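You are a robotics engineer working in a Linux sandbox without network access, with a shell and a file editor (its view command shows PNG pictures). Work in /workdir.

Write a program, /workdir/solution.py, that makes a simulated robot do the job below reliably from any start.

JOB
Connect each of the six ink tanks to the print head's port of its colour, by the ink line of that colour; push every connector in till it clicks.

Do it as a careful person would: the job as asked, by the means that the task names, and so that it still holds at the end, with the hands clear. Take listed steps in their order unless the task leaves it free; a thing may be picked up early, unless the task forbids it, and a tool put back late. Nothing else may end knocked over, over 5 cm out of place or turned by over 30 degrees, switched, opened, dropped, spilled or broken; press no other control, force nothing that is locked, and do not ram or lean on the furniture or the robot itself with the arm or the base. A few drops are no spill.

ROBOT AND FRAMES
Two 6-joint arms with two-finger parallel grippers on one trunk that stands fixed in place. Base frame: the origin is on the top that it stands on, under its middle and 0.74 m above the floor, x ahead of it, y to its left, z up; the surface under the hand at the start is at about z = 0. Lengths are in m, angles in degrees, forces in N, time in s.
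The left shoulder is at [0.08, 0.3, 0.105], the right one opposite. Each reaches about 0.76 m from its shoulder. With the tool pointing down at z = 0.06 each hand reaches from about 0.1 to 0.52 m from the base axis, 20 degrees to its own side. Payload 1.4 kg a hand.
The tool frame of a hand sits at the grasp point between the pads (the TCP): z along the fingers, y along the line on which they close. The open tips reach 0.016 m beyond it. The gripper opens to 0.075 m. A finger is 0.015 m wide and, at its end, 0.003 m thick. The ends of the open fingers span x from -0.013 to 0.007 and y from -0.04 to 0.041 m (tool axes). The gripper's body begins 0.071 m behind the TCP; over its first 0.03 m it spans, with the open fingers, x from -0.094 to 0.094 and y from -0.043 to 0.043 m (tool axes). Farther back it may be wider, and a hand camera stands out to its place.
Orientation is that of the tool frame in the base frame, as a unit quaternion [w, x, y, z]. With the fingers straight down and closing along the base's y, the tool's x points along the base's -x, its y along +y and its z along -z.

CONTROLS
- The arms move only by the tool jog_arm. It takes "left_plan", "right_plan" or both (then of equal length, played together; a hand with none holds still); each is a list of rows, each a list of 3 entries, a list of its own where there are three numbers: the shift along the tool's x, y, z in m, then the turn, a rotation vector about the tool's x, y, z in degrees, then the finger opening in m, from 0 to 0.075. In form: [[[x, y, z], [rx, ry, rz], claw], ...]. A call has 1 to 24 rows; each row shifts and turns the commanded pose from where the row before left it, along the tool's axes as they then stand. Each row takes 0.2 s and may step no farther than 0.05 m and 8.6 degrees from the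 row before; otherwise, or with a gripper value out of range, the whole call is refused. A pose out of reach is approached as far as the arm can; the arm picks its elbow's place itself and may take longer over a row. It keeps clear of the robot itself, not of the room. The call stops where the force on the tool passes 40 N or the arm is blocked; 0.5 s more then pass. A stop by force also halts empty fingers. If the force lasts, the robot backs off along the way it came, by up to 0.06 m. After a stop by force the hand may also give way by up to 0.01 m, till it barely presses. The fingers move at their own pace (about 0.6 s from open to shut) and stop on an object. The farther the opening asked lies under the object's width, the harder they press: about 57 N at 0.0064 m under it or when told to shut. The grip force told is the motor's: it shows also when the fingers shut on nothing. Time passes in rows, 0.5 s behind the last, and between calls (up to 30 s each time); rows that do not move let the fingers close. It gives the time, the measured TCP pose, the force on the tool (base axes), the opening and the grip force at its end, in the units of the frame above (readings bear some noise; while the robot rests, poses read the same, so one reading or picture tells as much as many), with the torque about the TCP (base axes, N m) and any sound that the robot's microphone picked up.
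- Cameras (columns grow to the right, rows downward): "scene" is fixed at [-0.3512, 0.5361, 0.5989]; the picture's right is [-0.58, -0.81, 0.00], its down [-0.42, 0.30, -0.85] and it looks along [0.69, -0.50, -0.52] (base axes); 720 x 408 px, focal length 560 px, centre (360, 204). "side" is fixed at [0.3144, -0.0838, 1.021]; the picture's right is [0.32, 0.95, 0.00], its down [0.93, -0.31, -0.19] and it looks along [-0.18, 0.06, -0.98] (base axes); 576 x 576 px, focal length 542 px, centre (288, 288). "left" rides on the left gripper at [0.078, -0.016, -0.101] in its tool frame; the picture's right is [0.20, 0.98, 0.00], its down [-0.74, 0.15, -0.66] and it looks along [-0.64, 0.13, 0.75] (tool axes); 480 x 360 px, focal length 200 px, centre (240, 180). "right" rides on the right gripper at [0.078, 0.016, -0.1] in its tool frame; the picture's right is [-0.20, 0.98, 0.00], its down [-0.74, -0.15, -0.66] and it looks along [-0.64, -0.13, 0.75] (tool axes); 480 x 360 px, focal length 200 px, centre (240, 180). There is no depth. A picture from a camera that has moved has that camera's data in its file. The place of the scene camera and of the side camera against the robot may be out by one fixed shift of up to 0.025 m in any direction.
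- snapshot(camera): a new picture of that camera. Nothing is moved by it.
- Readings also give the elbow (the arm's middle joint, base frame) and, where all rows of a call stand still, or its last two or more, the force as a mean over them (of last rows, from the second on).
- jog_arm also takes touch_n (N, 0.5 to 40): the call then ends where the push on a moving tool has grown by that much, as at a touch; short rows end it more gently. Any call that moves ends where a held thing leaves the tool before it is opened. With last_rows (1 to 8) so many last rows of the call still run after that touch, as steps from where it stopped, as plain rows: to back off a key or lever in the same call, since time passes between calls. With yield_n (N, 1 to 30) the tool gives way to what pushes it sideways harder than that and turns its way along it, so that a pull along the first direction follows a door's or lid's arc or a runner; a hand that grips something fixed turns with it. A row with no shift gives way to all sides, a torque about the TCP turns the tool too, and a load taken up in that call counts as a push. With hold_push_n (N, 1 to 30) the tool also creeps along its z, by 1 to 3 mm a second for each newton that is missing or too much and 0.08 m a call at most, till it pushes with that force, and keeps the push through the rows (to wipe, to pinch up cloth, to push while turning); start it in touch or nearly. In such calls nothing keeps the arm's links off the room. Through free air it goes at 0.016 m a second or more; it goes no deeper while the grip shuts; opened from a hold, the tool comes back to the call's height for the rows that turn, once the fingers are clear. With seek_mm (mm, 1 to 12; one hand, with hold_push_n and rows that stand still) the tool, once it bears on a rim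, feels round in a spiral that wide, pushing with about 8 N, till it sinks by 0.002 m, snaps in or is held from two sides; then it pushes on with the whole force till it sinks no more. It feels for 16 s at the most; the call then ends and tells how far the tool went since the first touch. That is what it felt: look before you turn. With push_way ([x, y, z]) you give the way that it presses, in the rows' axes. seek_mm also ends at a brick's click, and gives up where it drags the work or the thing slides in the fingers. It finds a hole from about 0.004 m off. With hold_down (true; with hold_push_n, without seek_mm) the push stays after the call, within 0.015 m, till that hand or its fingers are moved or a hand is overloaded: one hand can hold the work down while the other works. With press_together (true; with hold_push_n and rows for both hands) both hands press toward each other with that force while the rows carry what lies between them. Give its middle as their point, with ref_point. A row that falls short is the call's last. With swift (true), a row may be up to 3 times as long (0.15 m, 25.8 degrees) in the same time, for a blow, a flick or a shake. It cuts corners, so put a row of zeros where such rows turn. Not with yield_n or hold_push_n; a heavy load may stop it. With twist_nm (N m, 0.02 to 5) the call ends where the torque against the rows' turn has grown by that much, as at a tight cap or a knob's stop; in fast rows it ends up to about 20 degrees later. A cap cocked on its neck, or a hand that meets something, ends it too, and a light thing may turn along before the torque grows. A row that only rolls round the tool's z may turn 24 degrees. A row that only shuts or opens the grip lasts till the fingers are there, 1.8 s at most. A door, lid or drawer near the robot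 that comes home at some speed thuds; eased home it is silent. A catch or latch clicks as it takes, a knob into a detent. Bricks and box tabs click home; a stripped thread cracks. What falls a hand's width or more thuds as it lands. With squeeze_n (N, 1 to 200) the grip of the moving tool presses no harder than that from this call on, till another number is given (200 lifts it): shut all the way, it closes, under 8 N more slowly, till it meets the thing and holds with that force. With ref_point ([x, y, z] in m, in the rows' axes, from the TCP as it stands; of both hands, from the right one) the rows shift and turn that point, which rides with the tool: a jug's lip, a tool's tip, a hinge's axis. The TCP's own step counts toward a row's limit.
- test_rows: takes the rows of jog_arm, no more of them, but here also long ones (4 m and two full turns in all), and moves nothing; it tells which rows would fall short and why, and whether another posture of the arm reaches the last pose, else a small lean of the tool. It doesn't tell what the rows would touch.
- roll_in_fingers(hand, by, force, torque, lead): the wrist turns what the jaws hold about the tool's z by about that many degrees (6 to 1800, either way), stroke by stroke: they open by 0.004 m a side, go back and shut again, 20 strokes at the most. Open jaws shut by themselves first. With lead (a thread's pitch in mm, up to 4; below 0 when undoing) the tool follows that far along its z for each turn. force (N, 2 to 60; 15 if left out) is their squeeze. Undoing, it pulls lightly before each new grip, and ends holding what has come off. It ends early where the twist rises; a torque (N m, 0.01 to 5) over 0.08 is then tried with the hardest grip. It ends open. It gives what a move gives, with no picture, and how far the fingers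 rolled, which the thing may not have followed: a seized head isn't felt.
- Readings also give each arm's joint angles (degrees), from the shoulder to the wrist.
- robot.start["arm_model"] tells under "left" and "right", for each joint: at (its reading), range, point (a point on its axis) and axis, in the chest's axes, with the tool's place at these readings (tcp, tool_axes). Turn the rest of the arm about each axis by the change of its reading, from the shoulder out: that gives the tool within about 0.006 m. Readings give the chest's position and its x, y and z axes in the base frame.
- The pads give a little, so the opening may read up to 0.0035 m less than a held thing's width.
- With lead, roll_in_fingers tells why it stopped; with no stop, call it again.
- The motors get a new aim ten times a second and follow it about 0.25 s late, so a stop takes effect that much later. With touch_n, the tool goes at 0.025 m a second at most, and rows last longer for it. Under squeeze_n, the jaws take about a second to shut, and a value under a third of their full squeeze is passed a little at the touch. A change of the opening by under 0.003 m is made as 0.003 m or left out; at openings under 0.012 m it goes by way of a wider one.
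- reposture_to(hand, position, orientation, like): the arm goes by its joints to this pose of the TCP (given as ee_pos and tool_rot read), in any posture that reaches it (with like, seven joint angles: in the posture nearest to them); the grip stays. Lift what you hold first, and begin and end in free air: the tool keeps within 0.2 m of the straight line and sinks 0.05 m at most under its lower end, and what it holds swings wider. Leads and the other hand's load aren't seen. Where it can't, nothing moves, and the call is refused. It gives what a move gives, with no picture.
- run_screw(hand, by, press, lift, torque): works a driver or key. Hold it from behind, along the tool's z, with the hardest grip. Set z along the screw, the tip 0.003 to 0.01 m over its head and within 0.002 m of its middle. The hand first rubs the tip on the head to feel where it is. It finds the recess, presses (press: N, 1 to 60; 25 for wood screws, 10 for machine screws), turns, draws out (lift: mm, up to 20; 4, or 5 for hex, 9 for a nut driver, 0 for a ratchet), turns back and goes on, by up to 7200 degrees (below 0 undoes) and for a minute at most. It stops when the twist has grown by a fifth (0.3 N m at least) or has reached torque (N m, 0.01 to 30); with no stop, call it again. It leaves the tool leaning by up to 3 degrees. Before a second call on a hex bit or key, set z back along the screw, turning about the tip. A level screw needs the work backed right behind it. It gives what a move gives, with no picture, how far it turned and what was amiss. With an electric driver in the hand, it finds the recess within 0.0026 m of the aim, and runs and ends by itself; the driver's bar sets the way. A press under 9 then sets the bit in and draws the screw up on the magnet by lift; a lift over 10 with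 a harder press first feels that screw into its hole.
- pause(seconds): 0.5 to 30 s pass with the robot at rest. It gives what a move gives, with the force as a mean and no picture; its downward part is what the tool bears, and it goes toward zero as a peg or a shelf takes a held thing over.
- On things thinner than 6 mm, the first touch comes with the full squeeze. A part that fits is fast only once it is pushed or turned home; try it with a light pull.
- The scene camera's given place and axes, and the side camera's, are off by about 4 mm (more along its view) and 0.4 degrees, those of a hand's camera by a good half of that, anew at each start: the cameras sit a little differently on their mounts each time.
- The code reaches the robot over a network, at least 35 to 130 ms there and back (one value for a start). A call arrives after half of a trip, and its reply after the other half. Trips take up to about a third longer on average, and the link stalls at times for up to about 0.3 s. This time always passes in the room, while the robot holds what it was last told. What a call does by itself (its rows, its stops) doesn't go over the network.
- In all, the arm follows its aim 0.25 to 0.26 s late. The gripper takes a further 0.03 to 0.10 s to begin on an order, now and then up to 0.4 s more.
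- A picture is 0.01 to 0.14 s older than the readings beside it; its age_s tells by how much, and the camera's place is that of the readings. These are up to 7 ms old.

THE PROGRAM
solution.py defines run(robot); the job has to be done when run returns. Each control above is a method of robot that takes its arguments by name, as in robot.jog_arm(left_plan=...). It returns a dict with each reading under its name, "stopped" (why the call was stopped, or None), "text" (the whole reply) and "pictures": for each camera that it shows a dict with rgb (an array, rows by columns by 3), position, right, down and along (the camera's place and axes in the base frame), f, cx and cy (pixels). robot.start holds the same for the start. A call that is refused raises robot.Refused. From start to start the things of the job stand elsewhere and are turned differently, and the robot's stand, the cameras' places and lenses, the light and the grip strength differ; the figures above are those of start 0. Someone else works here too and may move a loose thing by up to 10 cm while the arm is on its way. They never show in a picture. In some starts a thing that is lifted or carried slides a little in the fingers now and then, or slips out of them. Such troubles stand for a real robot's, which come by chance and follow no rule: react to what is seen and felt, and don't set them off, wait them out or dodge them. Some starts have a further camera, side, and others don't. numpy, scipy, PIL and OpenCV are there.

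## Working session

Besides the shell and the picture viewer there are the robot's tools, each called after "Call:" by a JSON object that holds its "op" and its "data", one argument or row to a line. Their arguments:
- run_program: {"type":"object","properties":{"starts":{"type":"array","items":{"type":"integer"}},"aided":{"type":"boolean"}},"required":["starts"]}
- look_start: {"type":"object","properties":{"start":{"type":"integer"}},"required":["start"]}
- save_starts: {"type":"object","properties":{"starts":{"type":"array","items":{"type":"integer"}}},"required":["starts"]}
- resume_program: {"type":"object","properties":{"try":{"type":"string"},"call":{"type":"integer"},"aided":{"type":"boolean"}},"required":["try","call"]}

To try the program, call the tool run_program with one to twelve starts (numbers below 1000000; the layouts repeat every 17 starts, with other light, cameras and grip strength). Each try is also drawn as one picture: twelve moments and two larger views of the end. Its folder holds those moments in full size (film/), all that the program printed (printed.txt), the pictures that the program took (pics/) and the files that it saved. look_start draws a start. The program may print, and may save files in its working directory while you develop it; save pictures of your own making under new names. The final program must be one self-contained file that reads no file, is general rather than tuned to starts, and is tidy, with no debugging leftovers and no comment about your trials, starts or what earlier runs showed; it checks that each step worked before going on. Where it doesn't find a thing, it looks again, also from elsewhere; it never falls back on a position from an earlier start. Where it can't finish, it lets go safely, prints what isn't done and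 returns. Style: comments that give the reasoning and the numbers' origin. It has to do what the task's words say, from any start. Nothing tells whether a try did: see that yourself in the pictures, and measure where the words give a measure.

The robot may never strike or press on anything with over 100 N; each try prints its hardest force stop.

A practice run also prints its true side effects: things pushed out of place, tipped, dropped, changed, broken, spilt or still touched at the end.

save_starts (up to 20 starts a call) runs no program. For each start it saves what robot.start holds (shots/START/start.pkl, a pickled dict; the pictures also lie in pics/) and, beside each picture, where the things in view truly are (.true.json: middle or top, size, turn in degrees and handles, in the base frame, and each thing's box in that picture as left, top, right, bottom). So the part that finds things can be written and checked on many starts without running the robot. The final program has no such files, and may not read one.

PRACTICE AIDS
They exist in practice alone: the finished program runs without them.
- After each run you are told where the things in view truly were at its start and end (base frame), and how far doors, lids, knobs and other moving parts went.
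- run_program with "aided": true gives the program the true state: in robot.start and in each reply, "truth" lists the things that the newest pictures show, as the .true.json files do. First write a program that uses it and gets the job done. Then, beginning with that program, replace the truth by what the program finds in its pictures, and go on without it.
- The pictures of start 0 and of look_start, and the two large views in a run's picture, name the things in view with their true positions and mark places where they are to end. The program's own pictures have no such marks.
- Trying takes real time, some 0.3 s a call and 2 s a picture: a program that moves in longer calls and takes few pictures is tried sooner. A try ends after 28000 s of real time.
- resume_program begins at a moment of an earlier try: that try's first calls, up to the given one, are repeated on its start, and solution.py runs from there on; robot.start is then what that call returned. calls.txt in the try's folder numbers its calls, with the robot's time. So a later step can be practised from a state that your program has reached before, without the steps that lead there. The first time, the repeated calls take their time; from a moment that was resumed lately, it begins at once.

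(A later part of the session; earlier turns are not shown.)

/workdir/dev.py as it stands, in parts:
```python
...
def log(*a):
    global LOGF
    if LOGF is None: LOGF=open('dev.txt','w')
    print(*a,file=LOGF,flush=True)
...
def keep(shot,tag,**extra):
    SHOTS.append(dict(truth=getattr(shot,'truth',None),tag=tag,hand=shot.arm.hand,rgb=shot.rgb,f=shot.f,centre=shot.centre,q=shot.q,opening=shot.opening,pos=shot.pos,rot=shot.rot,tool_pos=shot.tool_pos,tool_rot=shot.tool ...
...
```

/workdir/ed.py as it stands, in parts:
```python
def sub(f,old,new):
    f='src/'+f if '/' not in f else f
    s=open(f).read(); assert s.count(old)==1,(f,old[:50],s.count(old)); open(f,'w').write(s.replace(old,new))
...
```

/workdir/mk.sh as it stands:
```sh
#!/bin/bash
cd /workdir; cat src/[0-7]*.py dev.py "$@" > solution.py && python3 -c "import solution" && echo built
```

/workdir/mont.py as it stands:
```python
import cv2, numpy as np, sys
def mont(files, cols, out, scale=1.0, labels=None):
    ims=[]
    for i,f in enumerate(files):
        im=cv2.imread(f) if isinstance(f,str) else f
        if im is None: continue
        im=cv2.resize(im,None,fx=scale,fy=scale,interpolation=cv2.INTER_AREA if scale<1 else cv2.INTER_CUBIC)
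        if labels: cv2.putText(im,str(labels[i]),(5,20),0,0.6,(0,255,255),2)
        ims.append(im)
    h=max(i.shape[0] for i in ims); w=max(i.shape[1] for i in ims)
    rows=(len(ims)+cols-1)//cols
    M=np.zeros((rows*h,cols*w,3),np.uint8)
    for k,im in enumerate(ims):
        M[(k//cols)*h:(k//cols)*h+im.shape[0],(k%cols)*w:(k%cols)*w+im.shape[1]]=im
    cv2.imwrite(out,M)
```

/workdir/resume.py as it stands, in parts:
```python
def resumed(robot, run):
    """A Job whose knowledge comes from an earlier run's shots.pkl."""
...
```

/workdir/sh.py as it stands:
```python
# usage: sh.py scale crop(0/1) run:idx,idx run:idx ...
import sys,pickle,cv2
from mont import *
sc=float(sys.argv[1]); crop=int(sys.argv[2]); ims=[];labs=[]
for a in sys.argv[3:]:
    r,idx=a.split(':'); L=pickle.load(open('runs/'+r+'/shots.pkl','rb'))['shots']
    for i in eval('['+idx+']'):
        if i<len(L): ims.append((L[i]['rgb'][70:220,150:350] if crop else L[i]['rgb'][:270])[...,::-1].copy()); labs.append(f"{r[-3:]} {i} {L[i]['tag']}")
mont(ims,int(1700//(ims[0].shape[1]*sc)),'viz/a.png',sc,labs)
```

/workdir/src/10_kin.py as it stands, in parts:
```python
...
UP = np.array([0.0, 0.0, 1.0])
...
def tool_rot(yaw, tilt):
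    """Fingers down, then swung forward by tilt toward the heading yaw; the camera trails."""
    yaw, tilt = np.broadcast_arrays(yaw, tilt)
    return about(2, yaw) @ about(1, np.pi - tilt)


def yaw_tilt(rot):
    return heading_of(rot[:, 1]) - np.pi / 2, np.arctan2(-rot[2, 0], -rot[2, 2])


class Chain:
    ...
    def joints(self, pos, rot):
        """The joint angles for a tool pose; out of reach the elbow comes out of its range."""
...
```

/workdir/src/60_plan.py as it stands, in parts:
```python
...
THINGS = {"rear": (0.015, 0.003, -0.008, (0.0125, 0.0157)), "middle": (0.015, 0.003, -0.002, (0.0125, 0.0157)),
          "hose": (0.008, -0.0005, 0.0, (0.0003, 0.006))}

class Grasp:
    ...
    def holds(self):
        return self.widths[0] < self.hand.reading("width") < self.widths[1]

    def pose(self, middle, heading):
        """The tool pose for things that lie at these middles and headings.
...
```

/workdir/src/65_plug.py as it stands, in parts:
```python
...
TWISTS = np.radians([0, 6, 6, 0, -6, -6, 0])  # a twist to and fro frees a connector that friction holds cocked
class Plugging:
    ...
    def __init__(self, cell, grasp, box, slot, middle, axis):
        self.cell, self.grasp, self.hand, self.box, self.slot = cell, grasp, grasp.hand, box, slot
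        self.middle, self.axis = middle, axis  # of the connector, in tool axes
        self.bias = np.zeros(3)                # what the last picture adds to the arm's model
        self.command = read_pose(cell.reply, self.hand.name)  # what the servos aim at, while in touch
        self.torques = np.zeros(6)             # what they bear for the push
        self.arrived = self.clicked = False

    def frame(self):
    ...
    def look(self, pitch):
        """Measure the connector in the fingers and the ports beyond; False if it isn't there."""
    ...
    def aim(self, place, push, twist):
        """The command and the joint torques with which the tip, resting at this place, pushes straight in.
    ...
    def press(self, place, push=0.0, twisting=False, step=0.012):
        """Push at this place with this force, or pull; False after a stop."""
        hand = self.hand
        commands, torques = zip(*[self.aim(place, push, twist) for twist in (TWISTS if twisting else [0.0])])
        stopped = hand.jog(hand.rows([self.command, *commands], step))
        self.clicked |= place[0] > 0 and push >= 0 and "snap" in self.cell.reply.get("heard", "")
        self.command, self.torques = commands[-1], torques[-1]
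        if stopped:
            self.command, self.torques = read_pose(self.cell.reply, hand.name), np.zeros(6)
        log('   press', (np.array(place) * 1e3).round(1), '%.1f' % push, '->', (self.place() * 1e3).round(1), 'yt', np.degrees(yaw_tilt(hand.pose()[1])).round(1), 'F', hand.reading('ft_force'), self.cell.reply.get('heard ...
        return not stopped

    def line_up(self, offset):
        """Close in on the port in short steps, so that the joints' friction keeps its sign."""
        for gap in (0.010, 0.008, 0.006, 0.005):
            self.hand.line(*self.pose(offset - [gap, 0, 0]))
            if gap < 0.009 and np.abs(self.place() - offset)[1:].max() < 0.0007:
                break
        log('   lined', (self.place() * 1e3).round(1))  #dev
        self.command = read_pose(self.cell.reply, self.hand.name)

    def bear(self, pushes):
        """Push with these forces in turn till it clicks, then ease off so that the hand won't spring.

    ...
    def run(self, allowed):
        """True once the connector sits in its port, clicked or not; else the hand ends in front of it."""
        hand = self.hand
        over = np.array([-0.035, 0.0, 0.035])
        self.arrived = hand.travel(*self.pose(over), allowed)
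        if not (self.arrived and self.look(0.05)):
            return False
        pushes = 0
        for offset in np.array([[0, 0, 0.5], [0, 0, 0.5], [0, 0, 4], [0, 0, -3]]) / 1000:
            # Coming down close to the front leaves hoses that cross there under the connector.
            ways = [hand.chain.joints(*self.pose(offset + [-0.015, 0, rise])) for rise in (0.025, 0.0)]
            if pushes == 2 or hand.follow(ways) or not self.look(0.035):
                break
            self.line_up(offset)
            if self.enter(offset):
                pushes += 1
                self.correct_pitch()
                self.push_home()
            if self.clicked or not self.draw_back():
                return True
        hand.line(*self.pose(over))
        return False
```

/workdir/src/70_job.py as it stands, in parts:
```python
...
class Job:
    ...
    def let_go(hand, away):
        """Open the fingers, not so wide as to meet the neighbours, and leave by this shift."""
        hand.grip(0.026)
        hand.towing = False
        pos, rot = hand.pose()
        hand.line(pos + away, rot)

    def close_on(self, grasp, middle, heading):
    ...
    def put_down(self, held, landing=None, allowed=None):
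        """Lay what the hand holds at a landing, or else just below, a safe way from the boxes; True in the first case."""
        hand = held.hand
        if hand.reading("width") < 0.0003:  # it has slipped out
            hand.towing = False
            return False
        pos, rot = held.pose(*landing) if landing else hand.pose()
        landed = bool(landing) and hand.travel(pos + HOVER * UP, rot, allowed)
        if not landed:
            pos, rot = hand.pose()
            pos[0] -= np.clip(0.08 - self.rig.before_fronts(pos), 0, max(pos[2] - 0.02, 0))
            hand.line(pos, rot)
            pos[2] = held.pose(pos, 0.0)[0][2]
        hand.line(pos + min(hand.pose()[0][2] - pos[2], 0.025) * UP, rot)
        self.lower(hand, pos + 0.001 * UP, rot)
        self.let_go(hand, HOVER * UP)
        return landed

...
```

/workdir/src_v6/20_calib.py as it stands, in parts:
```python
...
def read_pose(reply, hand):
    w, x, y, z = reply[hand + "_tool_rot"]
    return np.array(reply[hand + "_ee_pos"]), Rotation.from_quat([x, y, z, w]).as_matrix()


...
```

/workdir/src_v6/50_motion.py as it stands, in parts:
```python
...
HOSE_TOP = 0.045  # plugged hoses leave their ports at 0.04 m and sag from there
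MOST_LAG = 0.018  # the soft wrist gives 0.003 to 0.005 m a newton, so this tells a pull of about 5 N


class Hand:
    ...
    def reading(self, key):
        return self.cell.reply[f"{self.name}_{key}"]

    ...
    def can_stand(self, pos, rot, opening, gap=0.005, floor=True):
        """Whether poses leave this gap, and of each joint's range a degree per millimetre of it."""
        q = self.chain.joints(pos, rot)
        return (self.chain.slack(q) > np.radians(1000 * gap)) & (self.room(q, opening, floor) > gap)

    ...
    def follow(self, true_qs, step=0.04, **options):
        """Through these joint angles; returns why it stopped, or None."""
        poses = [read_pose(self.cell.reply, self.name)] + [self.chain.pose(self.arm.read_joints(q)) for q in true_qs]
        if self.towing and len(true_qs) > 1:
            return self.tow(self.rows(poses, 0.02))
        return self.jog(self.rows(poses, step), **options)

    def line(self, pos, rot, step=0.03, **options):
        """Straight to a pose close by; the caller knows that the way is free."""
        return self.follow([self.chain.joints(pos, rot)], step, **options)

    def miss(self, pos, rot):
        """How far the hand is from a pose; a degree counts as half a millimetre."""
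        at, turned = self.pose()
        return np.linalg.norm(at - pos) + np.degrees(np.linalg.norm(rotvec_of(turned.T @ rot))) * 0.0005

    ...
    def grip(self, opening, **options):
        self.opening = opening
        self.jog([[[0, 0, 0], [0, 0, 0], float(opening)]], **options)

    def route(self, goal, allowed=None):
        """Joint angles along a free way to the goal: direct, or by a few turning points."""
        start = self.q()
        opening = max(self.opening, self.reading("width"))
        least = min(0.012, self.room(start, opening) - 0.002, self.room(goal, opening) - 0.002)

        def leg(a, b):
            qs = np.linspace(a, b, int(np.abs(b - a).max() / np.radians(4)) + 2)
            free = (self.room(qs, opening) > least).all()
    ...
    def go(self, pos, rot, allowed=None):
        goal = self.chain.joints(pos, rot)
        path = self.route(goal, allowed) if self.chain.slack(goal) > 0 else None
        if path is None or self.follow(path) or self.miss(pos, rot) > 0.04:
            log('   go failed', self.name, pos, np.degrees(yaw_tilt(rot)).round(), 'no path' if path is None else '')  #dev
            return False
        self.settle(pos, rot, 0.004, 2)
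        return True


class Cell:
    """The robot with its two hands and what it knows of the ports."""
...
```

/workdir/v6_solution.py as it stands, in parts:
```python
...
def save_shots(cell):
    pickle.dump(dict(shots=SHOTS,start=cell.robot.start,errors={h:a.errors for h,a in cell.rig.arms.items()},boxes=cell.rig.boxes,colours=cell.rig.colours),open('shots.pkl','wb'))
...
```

```bash
cd /workdir && grep -n "" runs/019_start156/dev.txt | grep -n -B22 -A22 "STOP" | cut -c1-250 | cut -d: -f2- | head -90; grep -n "" runs/019_start164/dev.txt | grep -B8 -A8 "STOP" | cut -c1-250
```

```text
   down [-0.5 -0.5  0.8] 
   down [1.  1.8 1.9] 
   grip 0.0139
   SNAG [6, 4, 11, 20] [2.5, 4.7, -3.0]
   down [-0.9  1.2  0.6] 
 choose orange 0 plug rank 2.0 cost 5.0 [0.2888 0.1722] 99 ('r', array([ 0., 43.])) None tg 1.0 t 1047 # 94
   sight True [0.2892 0.1872] 99 [0.95 0.72] moved 15.0
   down [0.4 2.6 1.9] 
   down [-0.3 -0.1  1.5] 
   grip 0.0148
   lag 8
   lag 5
   held [-1.8 -0.7 13.3] tilt 39.6 c 0.49 rings 10 bias [-0.1 -1.2 -1.2] place [-39.   -0.6  40.1] w 0.0148
   lag 4
   held [-0.4 -0.7 11.7] tilt 39.9 c 0.53 rings 8 bias [-1.7  0.4 -0.4] place [-17.5  -0.9   4.5] w 0.0148
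   lined [-6.3 -0.   0.8]
   press [9.  0.  0.5] 0.0 -> [8.6 1.5 1. ] yt [ 2. 41.] F [-3.9, -5.5, -1.5] 
   entered [8.6 1.5 1. ]
   press [10.1  1.5  0.3] 4.0 -> [11.   0.1 -2.6] yt [ 1.8 41.3] F [-2.6, -0.1, -2.8] 
   press [12.5  1.5  0.3] 8.0 -> [15.8  0.2 -2.3] yt [ 1.7 42.4] F [-4.4, 8.1, -0.3] 
   press [17.3  1.5  0.3] 11.0 -> [18.  -0.  -2.3] yt [ 1.7 41.9] F [-8.0, 8.1, 0.1] 
   press [19.5  1.5  0.3] 14.0 -> [19.8  0.1 -2.2] yt [ 1.2 42.4] F [-10.6, 9.3, 1.9] 
311:   STOP stopped in row 7 (right hand): the force on the tool passed its limit at 48 N (the readings are from after the stop); th {'stops so far': '1, the hardest at 48 N'}
   press [21.   1.5  0.3] 17.0 -> [20.4 -2.1 -2.7] yt [-0.  42.1] F [-9.1, -4.6, -4.7] 
   press [19.5  1.5  0.3] 0.0 -> [20.7 -2.5 -2.3] yt [-1.5 42.4] F [-21.4, -23.0, -13.4] 
314:   STOP stopped in row 9 (right hand): the force on the tool passed its limit at 63 N (the readings are from after the stop); th {'heard': 'snap', 'stops so far': '2, the hardest at 63 N'}
   press [22.2 -2.5 -1.5] 11.0 -> [17.8 -2.9 -2.4] yt [-3.3 41.5] F [-5.4, -3.5, 1.1] snap
   press [20.7 -2.5 -1.5] 0.0 -> [18.6 -2.1 -2.5] yt [ 1.9 41.4] F [-2.8, 6.4, 5.2] 
   press [20.1 -2.1 -1.7] 8.0 -> [20.7 -1.1 -2. ] yt [ 1.7 42.2] F [-7.5, 7.9, 3.4] 
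318:   STOP stopped in row 8 (right hand): the force on the tool passed its limit at 45 N (the readings are from after the stop); th {'stops so far': '3, the hardest at 63 N'}
   press [21.  -2.1 -1.7] 14.0 -> [21.2 -2.4 -1.8] yt [-0.2 42.4] F [-2.2, 6.2, 1.9] 
   press [19.5 -2.1 -1.7] 0.0 -> [20.2 -1.9 -2.1] yt [ 1.  41.8] F [-1.8, 6.6, 4.1] 
 PLUGGED orange 0 t 1111.5
   seat 0 cyan -1.0 0.85
   seat 0 magenta 0.0 0.88
   seat 0 yellow -1.0 0.92
   seat 0 black 1.0 0.90
   seat 0 orange 2.0 0.91
   seat 0 green 0.0 0.83
   seat 1 magenta -1.0 0.87
   seat 1 cyan -1.0 0.90
   seat 1 black 1.0 0.84
   seat 1 yellow 0.0 0.91
   seat 1 green 0.0 0.86
   seat 1 orange -1.0 0.90
end t 1149.8
57:   press [ 7.3 -3.5  0.1] 4.0 -> [ 5.3 -4.4 -0.9] yt [-0.6 43.7] F [-5.3, 0.1, -0.4] 
58:   press [ 6.8 -3.5  0.1] 8.0 -> [ 5.2 -4.3 -1.6] yt [-0.6 44.1] F [-14.2, 7.0, -0.7] 
59:   press [ 6.7 -3.5  0.1] 11.0 -> [ 5.3 -4.4 -1.7] yt [-0.8 44.1] F [-17.2, 7.6, -3.0] 
60:   press [ 6.8 -3.5  0.1] 14.0 -> [ 5.4 -4.  -1.7] yt [-0.6 44.1] F [-19.7, 5.6, -1.8] 
61:   press [ 6.9 -3.5  0.1] 17.0 -> [ 5.1 -4.4 -1.8] yt [-0.4 44.5] F [-21.7, 8.1, -4.8] 
62:   press [ 6.6 -3.5  0.1] 19.0 -> [ 5.1 -4.1 -2.1] yt [-0.3 44.6] F [-27.2, 9.0, -2.7] 
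63:   press [ 6.6 -3.5  0.1] 22.0 -> [ 5.  -3.8 -2.3] yt [-0.  44.8] F [-30.5, 9.4, -2.9] 
64:   press [ 6.5 -3.5  0.1] 25.0 -> [ 5.1 -4.  -2. ] yt [-0.1 44.4] F [-32.6, 8.4, -0.3] 
65:   STOP stopped in row 7 (left hand): the force on the tool passed its limit at 40 N (the readings are from after the stop); the {'stops so far': '1, the hardest at 40 N'}
66:   press [ 6.6 -3.5  0.1] 28.0 -> [-1.1  1.6 -8.1] yt [-1.7 41.3] F [-3.7, 5.1, -0.6] 
67:   press [ 5.1 -3.5  0.1] 0.0 -> [ 7.5 -1.8 -1.5] yt [ 0.  45.1] F [0.6, -0.2, -3.5] 
68:   press [ 9.  -1.8 -0.7] 11.0 -> [13.4 -0.2 -1.6] yt [ 0.6 45.9] F [-13.7, 9.5, -9.5] 
69:   press [14.9 -1.8 -0.7] 14.0 -> [17.6  0.4 -2. ] yt [ 0.3 45.5] F [-20.3, 8.6, -6.9] snap
70:   press [17.6 -1.8 -0.7] 0.0 -> [18.1  0.4 -1.4] yt [-0.5 44.6] F [-6.3, 4.2, -3.2] 
71:   press [19.6  0.4 -0.6] 8.0 -> [18.9  0.4 -2.4] yt [-0.3 44.6] F [-17.4, 6.7, -4.1] 
72:   press [20.4  0.4 -0.6] 14.0 -> [18.7  0.7 -2.6] yt [-0.4 44.9] F [-24.4, 8.0, -3.4] 
73:   press [18.7  0.4 -0.6] 0.0 -> [18.6  0.2 -1.8] yt [-0.9 44.4] F [-4.0, 2.6, -0.9] 
--
137:   press [ 8.8 -1.4  0.2] 4.0 -> [ 7.3 -1.6 -2.7] yt [-1.4 49.3] F [-4.6, -4.5, 2.2] 
138:   press [ 8.8 -1.4  0.2] 8.0 -> [ 6.9 -1.9 -2.8] yt [-1.7 49.5] F [-13.6, 8.6, -1.8] 
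139:   press [ 8.4 -1.4  0.2] 11.0 -> [ 7.2 -1.8 -2.9] yt [-1.5 49.4] F [-16.4, 9.2, -2.4] 
140:   press [ 8.7 -1.4  0.2] 14.0 -> [ 7.2 -1.5 -2.7] yt [-1.  49.8] F [-18.1, 5.6, -1.1] 
141:   press [ 8.7 -1.4  0.2] 17.0 -> [ 7.2 -1.6 -3. ] yt [-1.1 49.5] F [-17.8, -1.8, 0.6] 
142:   press [ 8.7 -1.4  0.2] 19.0 -> [ 7.3 -1.2 -3.5] yt [-1.1 49.8] F [-28.3, 10.9, -0.7] 
143:   press [ 8.8 -1.4  0.2] 22.0 -> [ 7.6 -1.2 -3.6] yt [-1.  49.9] F [-29.1, 10.2, -4.5] 
144:   press [ 9.1 -1.4  0.2] 25.0 -> [ 7.5 -0.9 -3.7] yt [-0.9 50. ] F [-33.8, 12.6, -3.9] 
145:   STOP stopped in row 2 (left hand): the force on the tool passed its limit at 40 N (the readings are from after the stop); the {'stops so far': '2, the hardest at 40 N'}
146:   press [ 9.  -1.4  0.2] 28.0 -> [ 7.2  3.6 -7.8] yt [-2.2 47.4] F [2.1, -4.4, -0.1] 
147:   press [ 7.5 -1.4  0.2] 0.0 -> [ 6.2 -0.7 -2.4] yt [-0.5 50. ] F [-4.7, 6.4, -1.8] 
148:   press [ 7.7 -0.7 -1.6] 11.0 -> [ 7.4  0.5 -2.1] yt [-0. 51.] F [-16.7, 9.5, -3.9] 
149:   press [ 8.9 -0.7 -1.6] 14.0 -> [ 7.9  0.7 -2.4] yt [-0.2 50.6] F [-23.0, 10.4, -4.5] 
150:   press [ 9.4 -0.7 -1.6] 17.0 -> [ 7.8  1.1 -2.8] yt [-0.1 50.5] F [-26.4, 10.2, -5.0] 
151:   press [ 9.3 -0.7 -1.6] 19.0 -> [ 7.8  1.1 -3. ] yt [-0.2 50.9] F [-29.0, 11.4, -4.7] 
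152:   press [ 9.3 -0.7 -1.6] 22.0 -> [13.7  1.2 -5.1] yt [ 0.1 51.5] F [-20.2, 5.1, -8.5] 
153:   press [15.2 -0.7 -1.6] 25.0 -> [16.5  1.8 -4.5] yt [-0.  51.2] F [-32.6, 13.7, -8.5] 
154:   STOP stopped in row 2 (left hand): the force on the tool passed its limit at 40 N (the readings are from after the stop); the {'stops so far': '3, the hardest at 40 N'}
155:   press [18.  -0.7 -1.6] 28.0 -> [17.1  1.6 -4.5] yt [-1.5 48.7] F [-0.5, -3.8, 3.7] 
156:   press [16.5 -0.7 -1.6] 0.0 -> [16.7  1.  -4. ] yt [-0.6 50.3] F [-4.6, 6.9, -1.8] 
157:   press [10.7  1.  -4. ] -0.0 -> [15.1 -0.5 -3.1] yt [-0.9 51.3] F [3.5, -4.9, 1.5] 
158:   press [ 9.1 -0.5 -3.1] -3.0 -> [14.2 -0.8 -2.7] yt [-0.1 51.1] F [3.5, 5.4, -3.9] 
159:   press [ 8.2 -0.8 -2.7] -6.0 -> [ 9.3 -0.7 -3.6] yt [-0.5 50.4] F [-0.5, 4.9, 2.6] 
160:   press [-16.   0.   0.] 0.0 -> [-8.5  1.9  0.3] yt [ 0.3 51.9] F [2.0, -3.8, -1.1] 
161:   lag 4
162:   held [-1.5  0.2 14.4] tilt 50.4 c 0.43 rings 8 bias [ 0.6  1.8 -0.3] place [-16.3   2.9   6.9] w 0.014
```

```bash
cd /workdir && cp -r src src_v6b && python3 - <<'E'
from ed import *
sub('src/50_motion.py','''MOST_LAG = 0.018  # the soft wrist gives 0.003 to 0.005 m a newton, so this tells a pull of about 5 N
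''','''MOST_LAG = 0.018  # the soft wrist gives 0.003 to 0.005 m a newton, so this tells a pull of about 5 N
PINCHED = 0.0003  # empty fingers shut to 0; the pads swallow all but a little of a hose's 0.004 m
''')
sub('src/50_motion.py','''    def route(self, goal, allowed=None):''','''    def empty(self):
        return self.reading("width") < PINCHED

    def shed(self):
        """Draw the fingers back off a hose that they may have pinched, and shut them again."""
        for _ in range(3):
            log('   SHED', self.reading('width')); keep(self.look(), 'shed')  #dev
            self.grip(0.016)
            pos, rot = self.pose()
            if self.can_stand(pos - 0.03 * rot[:, 2], rot, self.opening):
                self.line(pos - 0.03 * rot[:, 2], rot)
            self.grip(0.0)
            if self.empty():
                break

    def route(self, goal, allowed=None):''')
sub('src/50_motion.py','''        if path is None or self.follow(path) or self.miss(pos, rot) > 0.04:
            log('   go failed', self.name, pos, np.degrees(yaw_tilt(rot)).round(), 'no path' if path is None else '')  #dev
            return False
''','''        if path is None:
            log('   go failed', self.name, pos, np.degrees(yaw_tilt(rot)).round(), 'no path')  #dev
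            return False
        if self.follow(path) or self.miss(pos, rot) > 0.04:
            log('   go failed', self.name, pos, np.degrees(yaw_tilt(rot)).round())  #dev
            if not self.towing:  # the way was free, so it may be a hose that holds the hand back
                self.shed()
            return False
''')
sub('src/60_plan.py','"hose": (0.008, -0.0005, 0.0, (0.0003, 0.006))}','"hose": (0.008, -0.0005, 0.0, (PINCHED, 0.006))}')
sub('src/70_job.py','''        """Open the fingers, not so wide as to meet the neighbours, and leave by this shift."""
        hand.grip(0.026)
        hand.towing = False
        pos, rot = hand.pose()
        hand.line(pos + away, rot)
''','''        """Open the fingers, not so wide as to meet the neighbours, leave by this shift, and feel that they are free."""
        hand.grip(0.026)
        hand.towing = False
        pos, rot = hand.pose()
        hand.line(pos + away, rot)
        hand.grip(0.0)
        if not hand.empty():
            hand.shed()
''')
sub('src/70_job.py','''        if hand.reading("width") < 0.0003:  # it has slipped out''','''        if hand.empty():  # it has slipped out''')
sub('src/65_plug.py','''        self.arrived = self.clicked = False
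''','''        self.arrived = self.clicked = self.cramped = False
''')
sub('src/65_plug.py','''        commands, torques = zip(*[self.aim(place, push, twist) for twist in (TWISTS if twisting else [0.0])])
''','''        twists = TWISTS if twisting and not self.cramped else [0.0]
        commands, torques = zip(*[self.aim(place, push, twist) for twist in twists])
''')
sub('src/65_plug.py','''            self.command, self.torques = read_pose(self.cell.reply, hand.name), np.zeros(6)
''','''            self.command, self.torques = read_pose(self.cell.reply, hand.name), np.zeros(6)
            self.cramped |= push < 20  # friction doesn't make 40 N of so light a push: the twist has met something
''')
sub('src/65_plug.py','''        """Close in on the port in short steps, so that the joints' friction keeps its sign."""''','''        """Close in on the port in short steps, so that the joints' friction keeps its sign; False after a slip."""''')
sub('src/65_plug.py','''        self.command = read_pose(self.cell.reply, self.hand.name)

    def bear''','''        self.command = read_pose(self.cell.reply, self.hand.name)
        return self.grasp.holds()

    def bear''')
sub('src/65_plug.py','''            if pushes == 2 or hand.follow(ways) or not self.look(0.035):
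                break
            self.line_up(offset)
''','''            if pushes == 2 or hand.follow(ways) or not (self.look(0.035) and self.line_up(offset)):
                break
''')
E
sed -n 355,370p runs/019_start159/calls.txt; cat dev.py; grep -n "def before_fronts" -A12 src/*.py; grep -n "class Rig" -A22 src/*.py
```

```text
355 520.8 s jog_arm
356 521.7 s jog_arm
357 521.8 s snapshot
358 523.1 s jog_arm
359 524.2 s jog_arm
360 525.5 s jog_arm
361 526.7 s jog_arm
362 528.0 s jog_arm
363 529.0 s jog_arm
364 530.0 s jog_arm
365 531.0 s jog_arm
366 532.0 s jog_arm
367 532.1 s snapshot
368 537.3 s jog_arm
369 538.1 s jog_arm
370 539.1 s jog_arm
# ---- dev helpers
import pickle, time
np.set_printoptions(precision=4,suppress=True,linewidth=220)
LOGF=None; SHOTS=[]
def log(*a):
    global LOGF
    if LOGF is None: LOGF=open('dev.txt','w')
    print(*a,file=LOGF,flush=True)
D=np.radians
TRUTH=[None]
def note_truth(r): TRUTH[0]=[t for t in r.get('truth',[]) if 'connector' in t['name']]
def tag(t,**k): SHOTS[-1].update(tag=t,**k)
def keep(shot,tag,**extra):
    SHOTS.append(dict(truth=getattr(shot,'truth',None),tag=tag,hand=shot.arm.hand,rgb=shot.rgb,f=shot.f,centre=shot.centre,q=shot.q,opening=shot.opening,pos=shot.pos,rot=shot.rot,tool_pos=shot.tool_pos,tool_rot=shot.tool_rot,**extra))
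def save_shots(cell):
    pickle.dump(dict(shots=SHOTS,start=cell.robot.start,errors={h:a.errors for h,a in cell.rig.arms.items()},boxes=cell.rig.boxes,colours=cell.rig.colours),open('shots.pkl','wb'))
def extras(r): return {k:v for k,v in r.items() if not k.startswith(('left_','right_','chest','text','pictures','stopped','time_s','truth')) and 'joints allow' not in k}
def conns(truth): return [t for t in truth if 'connector' in t['name']]

_look=Hand.look
def _look2(self):
    s=_look(self); s.truth=TRUTH[0]; return s
Hand.look=_look2
src/20_calib.py:157:    def before_fronts(self, points):
src/20_calib.py-158-        """How far points lie on the robot's side of the boxes' fronts."""
src/20_calib.py-159-        if self.boxes is None:
src/20_calib.py-160-            return NEAREST_FRONT - points[..., 0]
src/20_calib.py-161-        gaps = [(np.r_[self.boxes[box, :2], 0.0] - points) @ self.inward(box) for box in (0, 1)]
src/20_calib.py-162-        return np.where(points[..., 1] > self.boxes[:, 1].mean(), *gaps)
src/20_calib.py-163-
src/20_calib.py-164-    def ring_rows(self, shot):
src/20_calib.py-165-        """Weighted pixel errors of a picture's rings, and their slopes by joints and unknowns."""
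src/20_calib.py-166-        first = 18 * (shot.arm.hand == "right")
src/20_calib.py-167-        joints = shot.arm.chain.jacobian(shot.true_q, shot.pos)
src/20_calib.py-168-        mount = np.kron(np.eye(2), shot.tool_rot)
src/20_calib.py-169-        errors, by_joint, by_unknown = [], [], []
src/20_calib.py:136:class Rig:
src/20_calib.py-137-    """Both arms' errors and the two rows of ports, fitted to every picture that shows ports.
src/20_calib.py-138-
src/20_calib.py-139-    Box 0 is the one on the robot's left, box 1 the one on its right; slots count from the
src/20_calib.py-140-    left. A box is (x, y, yaw) of the middle of its row of ports.
src/20_calib.py-141-    """
src/20_calib.py-142-
src/20_calib.py-143-    def __init__(self, start):
src/20_calib.py-144-        self.arms = {hand: Arm(start, hand) for hand in SIDE}
src/20_calib.py-145-        self.boxes = None
src/20_calib.py-146-        self.colours = None  # [box][slot]
src/20_calib.py-147-        self.tanks = None    # the box that carries the tanks
src/20_calib.py-148-        self.shots = []
src/20_calib.py-149-
src/20_calib.py-150-    def port(self, box, slot):
src/20_calib.py-151-        x, y, yaw = self.boxes[box]
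src/20_calib.py-152-        return np.array([x, y, PORT_Z]) + (2.5 - slot) * PORT_PITCH * level(yaw + np.pi / 2)
src/20_calib.py-153-
src/20_calib.py-154-    def inward(self, box):
src/20_calib.py-155-        return level(self.boxes[box, 2])
src/20_calib.py-156-
src/20_calib.py-157-    def before_fronts(self, points):
src/20_calib.py-158-        """How far points lie on the robot's side of the boxes' fronts."""
```

```bash
cd /workdir && diff -r src_v6b src | grep -c '^[<>]' && grep -n "def shed\|def empty\|cramped\|PINCHED" src/*.py | cut -c1-170
cat > shedtest.py <<'E'
def run(robot):
    cell = Cell(robot)
    hand = cell.hands["right"]
    cell.rig.boxes = np.array([[0.428, 0.1, 0.0], [0.428, -0.18, 0.0]]); cell.rig.tanks = 0
    hand.opening = 0.026
    print('start width', hand.reading('width'), hand.pose()[0])
    keep(hand.look(), 'open')
    hand.grip(0.0)
    print('shut width', hand.reading('width'))
    keep(hand.look(), 'shut')
    if not hand.empty():
        hand.shed()
    print('after', hand.reading('width'), hand.pose()[0])
    keep(hand.look(), 'after')
    print(hand.go(np.array([0.25, -0.11, 0.16]), tool_rot(0.0, np.radians(8))), hand.reading('width'))
    keep(hand.look(), 'moved')
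    save_shots(cell)
E
./mk.sh shedtest.py
```

```text
46
src/50_motion.py:15:PINCHED = 0.0003  # empty fingers shut to 0; the pads swallow all but a little of a hose's 0.004 m
src/50_motion.py:160:    def empty(self):
src/50_motion.py:161:        return self.reading("width") < PINCHED
src/50_motion.py:163:    def shed(self):
src/60_plan.py:16:          "hose": (0.008, -0.0005, 0.0, (PINCHED, 0.006))}
src/65_plug.py:20:        self.arrived = self.clicked = self.cramped = False
src/65_plug.py:78:        twists = TWISTS if twisting and not self.cramped else [0.0]
src/65_plug.py:85:            self.cramped |= push < 20  # friction doesn't make 40 N of so light a push: the twist has met something
built
```

Call:
{"op": "resume_program", "data": {
  "try": "019_start159",
  "call": 363
}}

```text
start 159: the program crashed; ended at 529 s after 0 calls; force stops 0; side effects: wk ink orange head end is still touched; wk ink black line is still touched; picture: runs/020_start159/film.png
truly, at the start (base frame, m): yellow ink line middle [0.236, -0.166, 0.003]; yellow connector middle [0.221, 0.086, 0.008], turned 9.0 degrees; yellow connector middle [0.234, -0.419, 0.008], turned -1.0 degrees; green ink line middle [0.187, -0.02, 0.003]; green connector middle [0.161, 0.232, 0.008], turned 6.0 degrees; green connector middle [0.212, -0.271, 0.008], turned 6.0 degrees; cyan ink line middle [0.254, -0.042, 0.003]; cyan connector middle [0.243, 0.211, 0.008], turned 4.0 degrees; cyan connector middle [0.262, -0.295, 0.008], turned 2.0 degrees; orange ink line middle [0.321, 0.091, 0.003]; orange connector middle [0.346, 0.343, 0.008], turned -5.0 degrees; orange connector middle [0.273, -0.156, 0.008], turned -18.0 degrees; black ink line middle [0.313, -0.122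, 0.003]; black connector middle [0.34, 0.129, 0.008], turned -4.0 degrees; black connector middle [0.274, -0.372, 0.008], turned -8.0 degrees; magenta ink line middle [0.355, -0.029, 0.003]
truly, at the end (base frame, m): yellow ink line middle [0.253, -0.123, 0.009]; yellow connector middle [0.212, 0.102, 0.008], turned -6.0 degrees; yellow connector middle [0.428, -0.238, 0.04], turned 90.0 degrees; green ink line middle [0.244, -0.093, 0.013]; green connector middle [0.428, 0.0, 0.04], turned -90.0 degrees; green connector middle [0.241, -0.297, 0.008], turned 31.0 degrees; cyan ink line middle [0.276, 0.017, 0.014]; cyan connector middle [0.247, 0.252, 0.008], turned -17.0 degrees; cyan connector middle [0.428, -0.146, 0.04], turned 90.0 degrees; orange ink line middle [0.289, -0.011, 0.032]; orange connector middle [0.316, 0.232, 0.008], turned -13.0 degrees; orange connector middle [0.343, -0.216, 0.086], turned 33.0 degrees; black ink line middle [0.312, -0.123, 0.047]; black connector middle [0.311, 0.087, 0.008], turned -15.0 degrees; black connector middle [0.428, -0.192, 0.04], turned 89.0 degrees; magenta ink line middle [0.336, 0.037, 0.01]
Traceback (most recent call last):
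  File "solution.py", line 2054, in run
    cell = Cell(robot)
  File "solution.py", line 1165, in __init__
    self.rig = Rig(robot.start)
               ~~~^^^^^^^^^^^^^
  File "solution.py", line 291, in __init__
    self.arms = {hand: Arm(start, hand) for hand in SIDE}
                       ~~~^^^^^^^^^^^^^
  File "solution.py", line 181, in __init__
    picture = start["pictures"][hand]
              ~~~~~~~~~~~~~~~~~^^^^^^
KeyError: 'left'
```

```bash
cd /workdir && cat resume.py | head -30; cat devload.py | head -30
```

```text
def resumed(robot, run):
    """A Job whose knowledge comes from an earlier run's shots.pkl."""
    d=pickle.load(open('/workdir/runs/%s/shots.pkl'%run,'rb'))
    now=robot.start
    class R:
        start=d['start']; Refused=robot.Refused
        def __getattr__(s,k): return getattr(robot,k)
    job=Job(R())
    job.rig.boxes=d['boxes']; job.rig.colours=d['colours']; job.rig.tanks=0
    for h,a in job.rig.arms.items(): a.errors=d['errors'][h]
    job.cell.reply=robot.jog_arm(left_plan=[[[0,0,0],[0,0,0],0.0]]) if 'left_ee_pos' not in now else now
    return job
import pickle,glob,time,sys
for f in sorted(glob.glob('src/[0-7]*.py')): exec(compile(open(f).read(),f,'exec'))
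np.set_printoptions(precision=4,suppress=True,linewidth=200)
DATA=[1,3,4,6,10,11,12,13,14,16]
def load(st):
    L,T,S=pickle.load(open(f'runs/007_start{st}/data.pkl','rb'))
    S['pictures']={h:p for t,h,p,r in L if t=='start'}
    rig=Rig(S); shots=[]
    for tag,h,pic,r in L:
        s=Shot(rig.arms[h],pic,r[h+'_width']); s.tag=tag; shots.append(s)
    return rig,shots,T
def reload_run(d):
    d=pickle.load(open(d+'/shots.pkl','rb')); rig=Rig(d['start']); rig.boxes=d['boxes']; rig.colours=d['colours']; shots=[]
    for h,e in d['errors'].items(): rig.arms[h].errors=e if len(e)==3 else e[[0,1,3]]
    for l in d['shots']:
        s=Shot.__new__(Shot); s.__dict__.update(l); s.arm=rig.arms[l['hand']]; s.rings=[]; s.terms=s.arm.error_terms(s.q); s.true_q=s.arm.true_joints(s.q); shots.append(s)
    return rig,shots
def draw_conn(im,shot,middle,axis,scale,off=(0,0),parts=(1,2,3),col=(0,0,255)):
    for i in parts:
        px=(outline(shot,middle,axis,i)-off+0.5)*scale-0.5
        cv2.polylines(im,[cv2.convexHull(np.round(px*16).astype(np.int32))],True,col,1,cv2.LINE_AA,4)
D=np.radians
def log(*a): pass
def keep(*a,**k): pass
def tag(*a,**k): pass
def note_truth(r): pass
```

```bash
cd /workdir && cat > shedtest.py <<'E'
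def run(robot):
    job = resumed(robot, '019_start159'); cell = job.cell
    hand = cell.hands["right"]
    hand.opening = 0.026
    print('start width', hand.reading('width'), hand.pose()[0])
    keep(hand.look(), 'open')
    hand.grip(0.0)
    print('shut width', hand.reading('width'))
    keep(hand.look(), 'shut')
    if not hand.empty():
        hand.shed()
    print('after', hand.reading('width'), hand.pose()[0])
    keep(hand.look(), 'after')
    print(hand.go(np.array([0.25, -0.11, 0.16]), tool_rot(0.0, np.radians(8))), hand.reading('width'))
    keep(hand.look(), 'moved')
    print(hand.go(*hand.rest), hand.reading('width'))
    keep(hand.look(), 'rest')
    save_shots(cell)
E
./mk.sh resume.py shedtest.py
```

```text
built
```

Call:
{"op": "resume_program", "data": {
  "try": "019_start159",
  "call": 373
}}

```text
start 159: the program ran to its end; ended at 564 s after 22 calls; force stops 0; side effects: none; picture: runs/021_start159/film.png
truly, at the start (base frame, m): yellow ink line middle [0.236, -0.166, 0.003]; yellow connector middle [0.221, 0.086, 0.008], turned 9.0 degrees; yellow connector middle [0.234, -0.419, 0.008], turned -1.0 degrees; green ink line middle [0.187, -0.02, 0.003]; green connector middle [0.161, 0.232, 0.008], turned 6.0 degrees; green connector middle [0.212, -0.271, 0.008], turned 6.0 degrees; cyan ink line middle [0.254, -0.042, 0.003]; cyan connector middle [0.243, 0.211, 0.008], turned 4.0 degrees; cyan connector middle [0.262, -0.295, 0.008], turned 2.0 degrees; orange ink line middle [0.321, 0.091, 0.003]; orange connector middle [0.346, 0.343, 0.008], turned -5.0 degrees; orange connector middle [0.273, -0.156, 0.008], turned -18.0 degrees; black ink line middle [0.313, -0.122, 0.003]; black connector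 middle [0.34, 0.129, 0.008], turned -4.0 degrees; black connector middle [0.274, -0.372, 0.008], turned -8.0 degrees; magenta ink line middle [0.355, -0.029, 0.003]
truly, at the end (base frame, m): yellow ink line middle [0.252, -0.122, 0.009]; yellow connector middle [0.212, 0.102, 0.008], turned -7.0 degrees; yellow connector middle [0.428, -0.238, 0.04], turned 90.0 degrees; green ink line middle [0.247, -0.087, 0.013]; green connector middle [0.428, 0.0, 0.04], turned -90.0 degrees; green connector middle [0.239, -0.295, 0.008], turned 23.0 degrees; cyan ink line middle [0.275, 0.017, 0.012]; cyan connector middle [0.246, 0.252, 0.008], turned -17.0 degrees; cyan connector middle [0.428, -0.146, 0.04], turned 90.0 degrees; orange ink line middle [0.248, -0.015, 0.006]; orange connector middle [0.312, 0.195, 0.008], turned 1.0 degrees; orange connector middle [0.315, -0.138, 0.009], turned 81.0 degrees; black ink line middle [0.26, -0.12, 0.028]; black connector middle [0.304, 0.048, 0.008], turned -44.0 degrees; black connector middle [0.428, -0.192, 0.04], turned 91.0 degrees; magenta ink line middle [0.335, 0.037, 0.01]
start width 0.0258 [ 0.2938 -0.1133  0.082 ]
shut width 0.0015
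after 0.0013 [ 0.2938 -0.1126  0.0831]
False 0.0
True 0.0
```

```bash
cd /workdir && cat runs/021_start159/dev.txt; python3 sh.py 1 0 021_start159:0,1,2,3,4,5,6,7,8
```

```text
   SHED 0.0015
   SHED 0.0013
   SHED 0.0013
   go failed right [ 0.25 -0.11  0.16] [0. 8.]
   SHED 0.0015
```

View /workdir/viz/a.png

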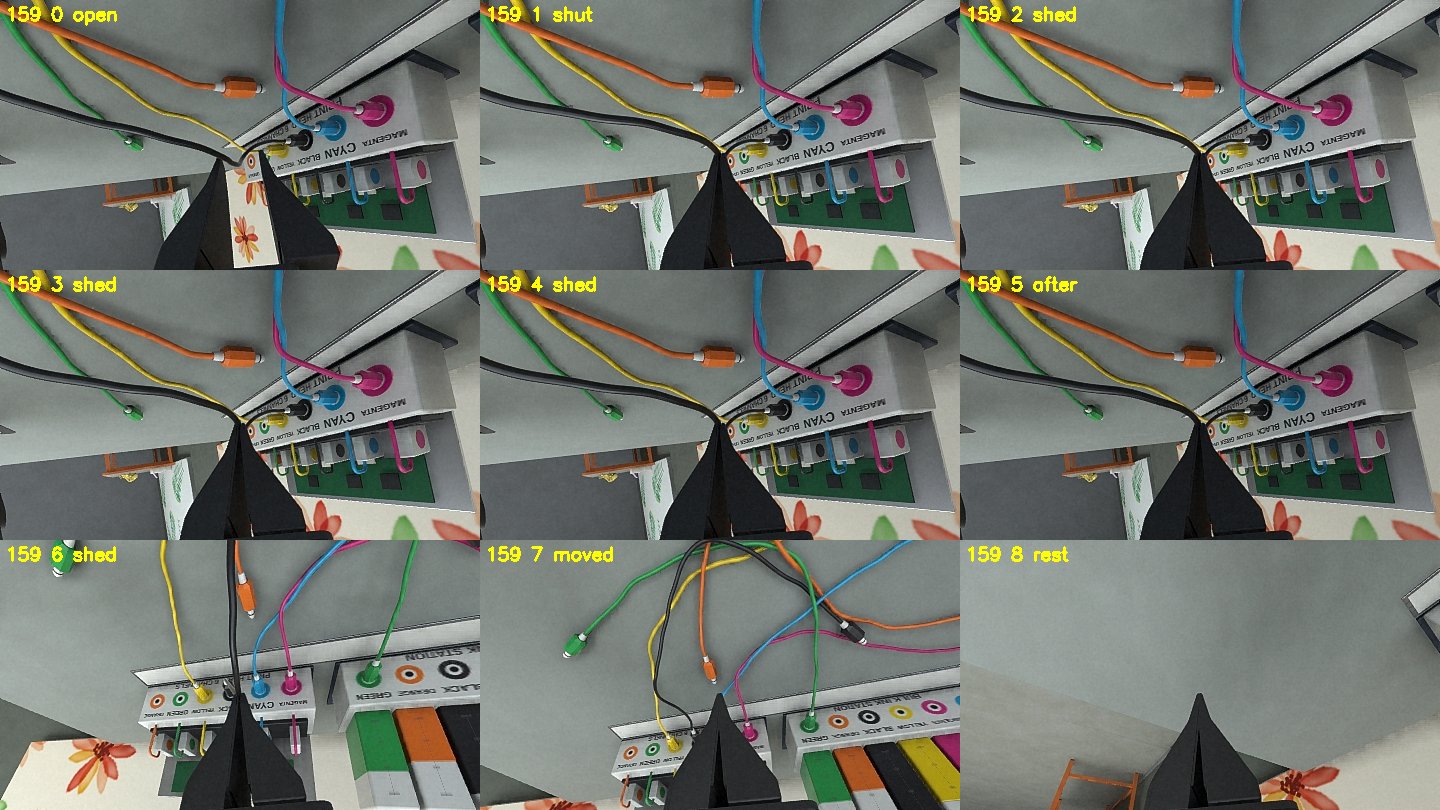

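```bash
cd /workdir && python3 - <<'E'
from ed import *
sub('src/50_motion.py','''        """Draw the fingers back off a hose that they may have pinched, and shut them again."""
''','''        """Free the fingers of a hose that they may have pinched: open, they point down or draw back, so that it slides off."""
''')
sub('src/50_motion.py','''            if self.can_stand(pos - 0.03 * rot[:, 2], rot, self.opening):
                self.line(pos - 0.03 * rot[:, 2], rot)
''','''            yaw, tilt = yaw_tilt(rot)
            exits = [(pos + [-0.01, 0, 0.02], tool_rot(yaw, share * tilt)) for share in (0.0, 0.5)]
            for pose in exits + [(pos - 0.03 * rot[:, 2], rot), (pos + 0.03 * UP, rot)]:
                path = self.can_stand(*pose, self.opening) and self.route(self.chain.joints(*pose))
                if path:
                    self.follow(path)
                    break
''')
E
./mk.sh resume.py shedtest.py
```

```text
built
```

Call:
{"op": "resume_program", "data": {
  "try": "019_start159",
  "call": 373
}}

```text
start 159: the program ran to its end; ended at 559 s after 14 calls; force stops 0; side effects: none; picture: runs/022_start159/film.png
truly, at the start (base frame, m): yellow ink line middle [0.236, -0.166, 0.003]; yellow connector middle [0.221, 0.086, 0.008], turned 9.0 degrees; yellow connector middle [0.234, -0.419, 0.008], turned -1.0 degrees; green ink line middle [0.187, -0.02, 0.003]; green connector middle [0.161, 0.232, 0.008], turned 6.0 degrees; green connector middle [0.212, -0.271, 0.008], turned 6.0 degrees; cyan ink line middle [0.254, -0.042, 0.003]; cyan connector middle [0.243, 0.211, 0.008], turned 4.0 degrees; cyan connector middle [0.262, -0.295, 0.008], turned 2.0 degrees; orange ink line middle [0.321, 0.091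, 0.003]; orange connector middle [0.346, 0.343, 0.008], turned -5.0 degrees; orange connector middle [0.273, -0.156, 0.008], turned -18.0 degrees; black ink line middle [0.313, -0.122, 0.003]; black connector middle [0.34, 0.129, 0.008], turned -4.0 degrees; black connector middle [0.274, -0.372, 0.008], turned -8.0 degrees; magenta ink line middle [0.355, -0.029, 0.003]
truly, at the end (base frame, m): yellow ink line middle [0.253, -0.122, 0.009]; yellow connector middle [0.212, 0.102, 0.008], turned -7.0 degrees; yellow connector middle [0.428, -0.238, 0.04], turned 90.0 degrees; green ink line middle [0.247, -0.087, 0.012]; green connector middle [0.428, 0.0, 0.04], turned -90.0 degrees; green connector middle [0.239, -0.295, 0.008], turned 23.0 degrees; cyan ink line middle [0.275, 0.017, 0.012]; cyan connector middle [0.246, 0.252, 0.008], turned -17.0 degrees; cyan connector middle [0.428, -0.146, 0.04], turned 90.0 degrees; orange ink line middle [0.248, -0.015, 0.006]; orange connector middle [0.312, 0.194, 0.008], turned 1.0 degrees; orange connector middle [0.315, -0.138, 0.009], turned 81.0 degrees; black ink line middle [0.26, -0.124, 0.025]; black connector middle [0.304, 0.047, 0.008], turned -42.0 degrees; black connector middle [0.428, -0.191, 0.04], turned 88.0 degrees; magenta ink line middle [0.335, 0.037, 0.01]
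start width 0.0258 [ 0.2938 -0.1133  0.082 ]
shut width 0.0015
after 0.0 [ 0.2817 -0.1128  0.1032]
True 0.0
True 0.0
```

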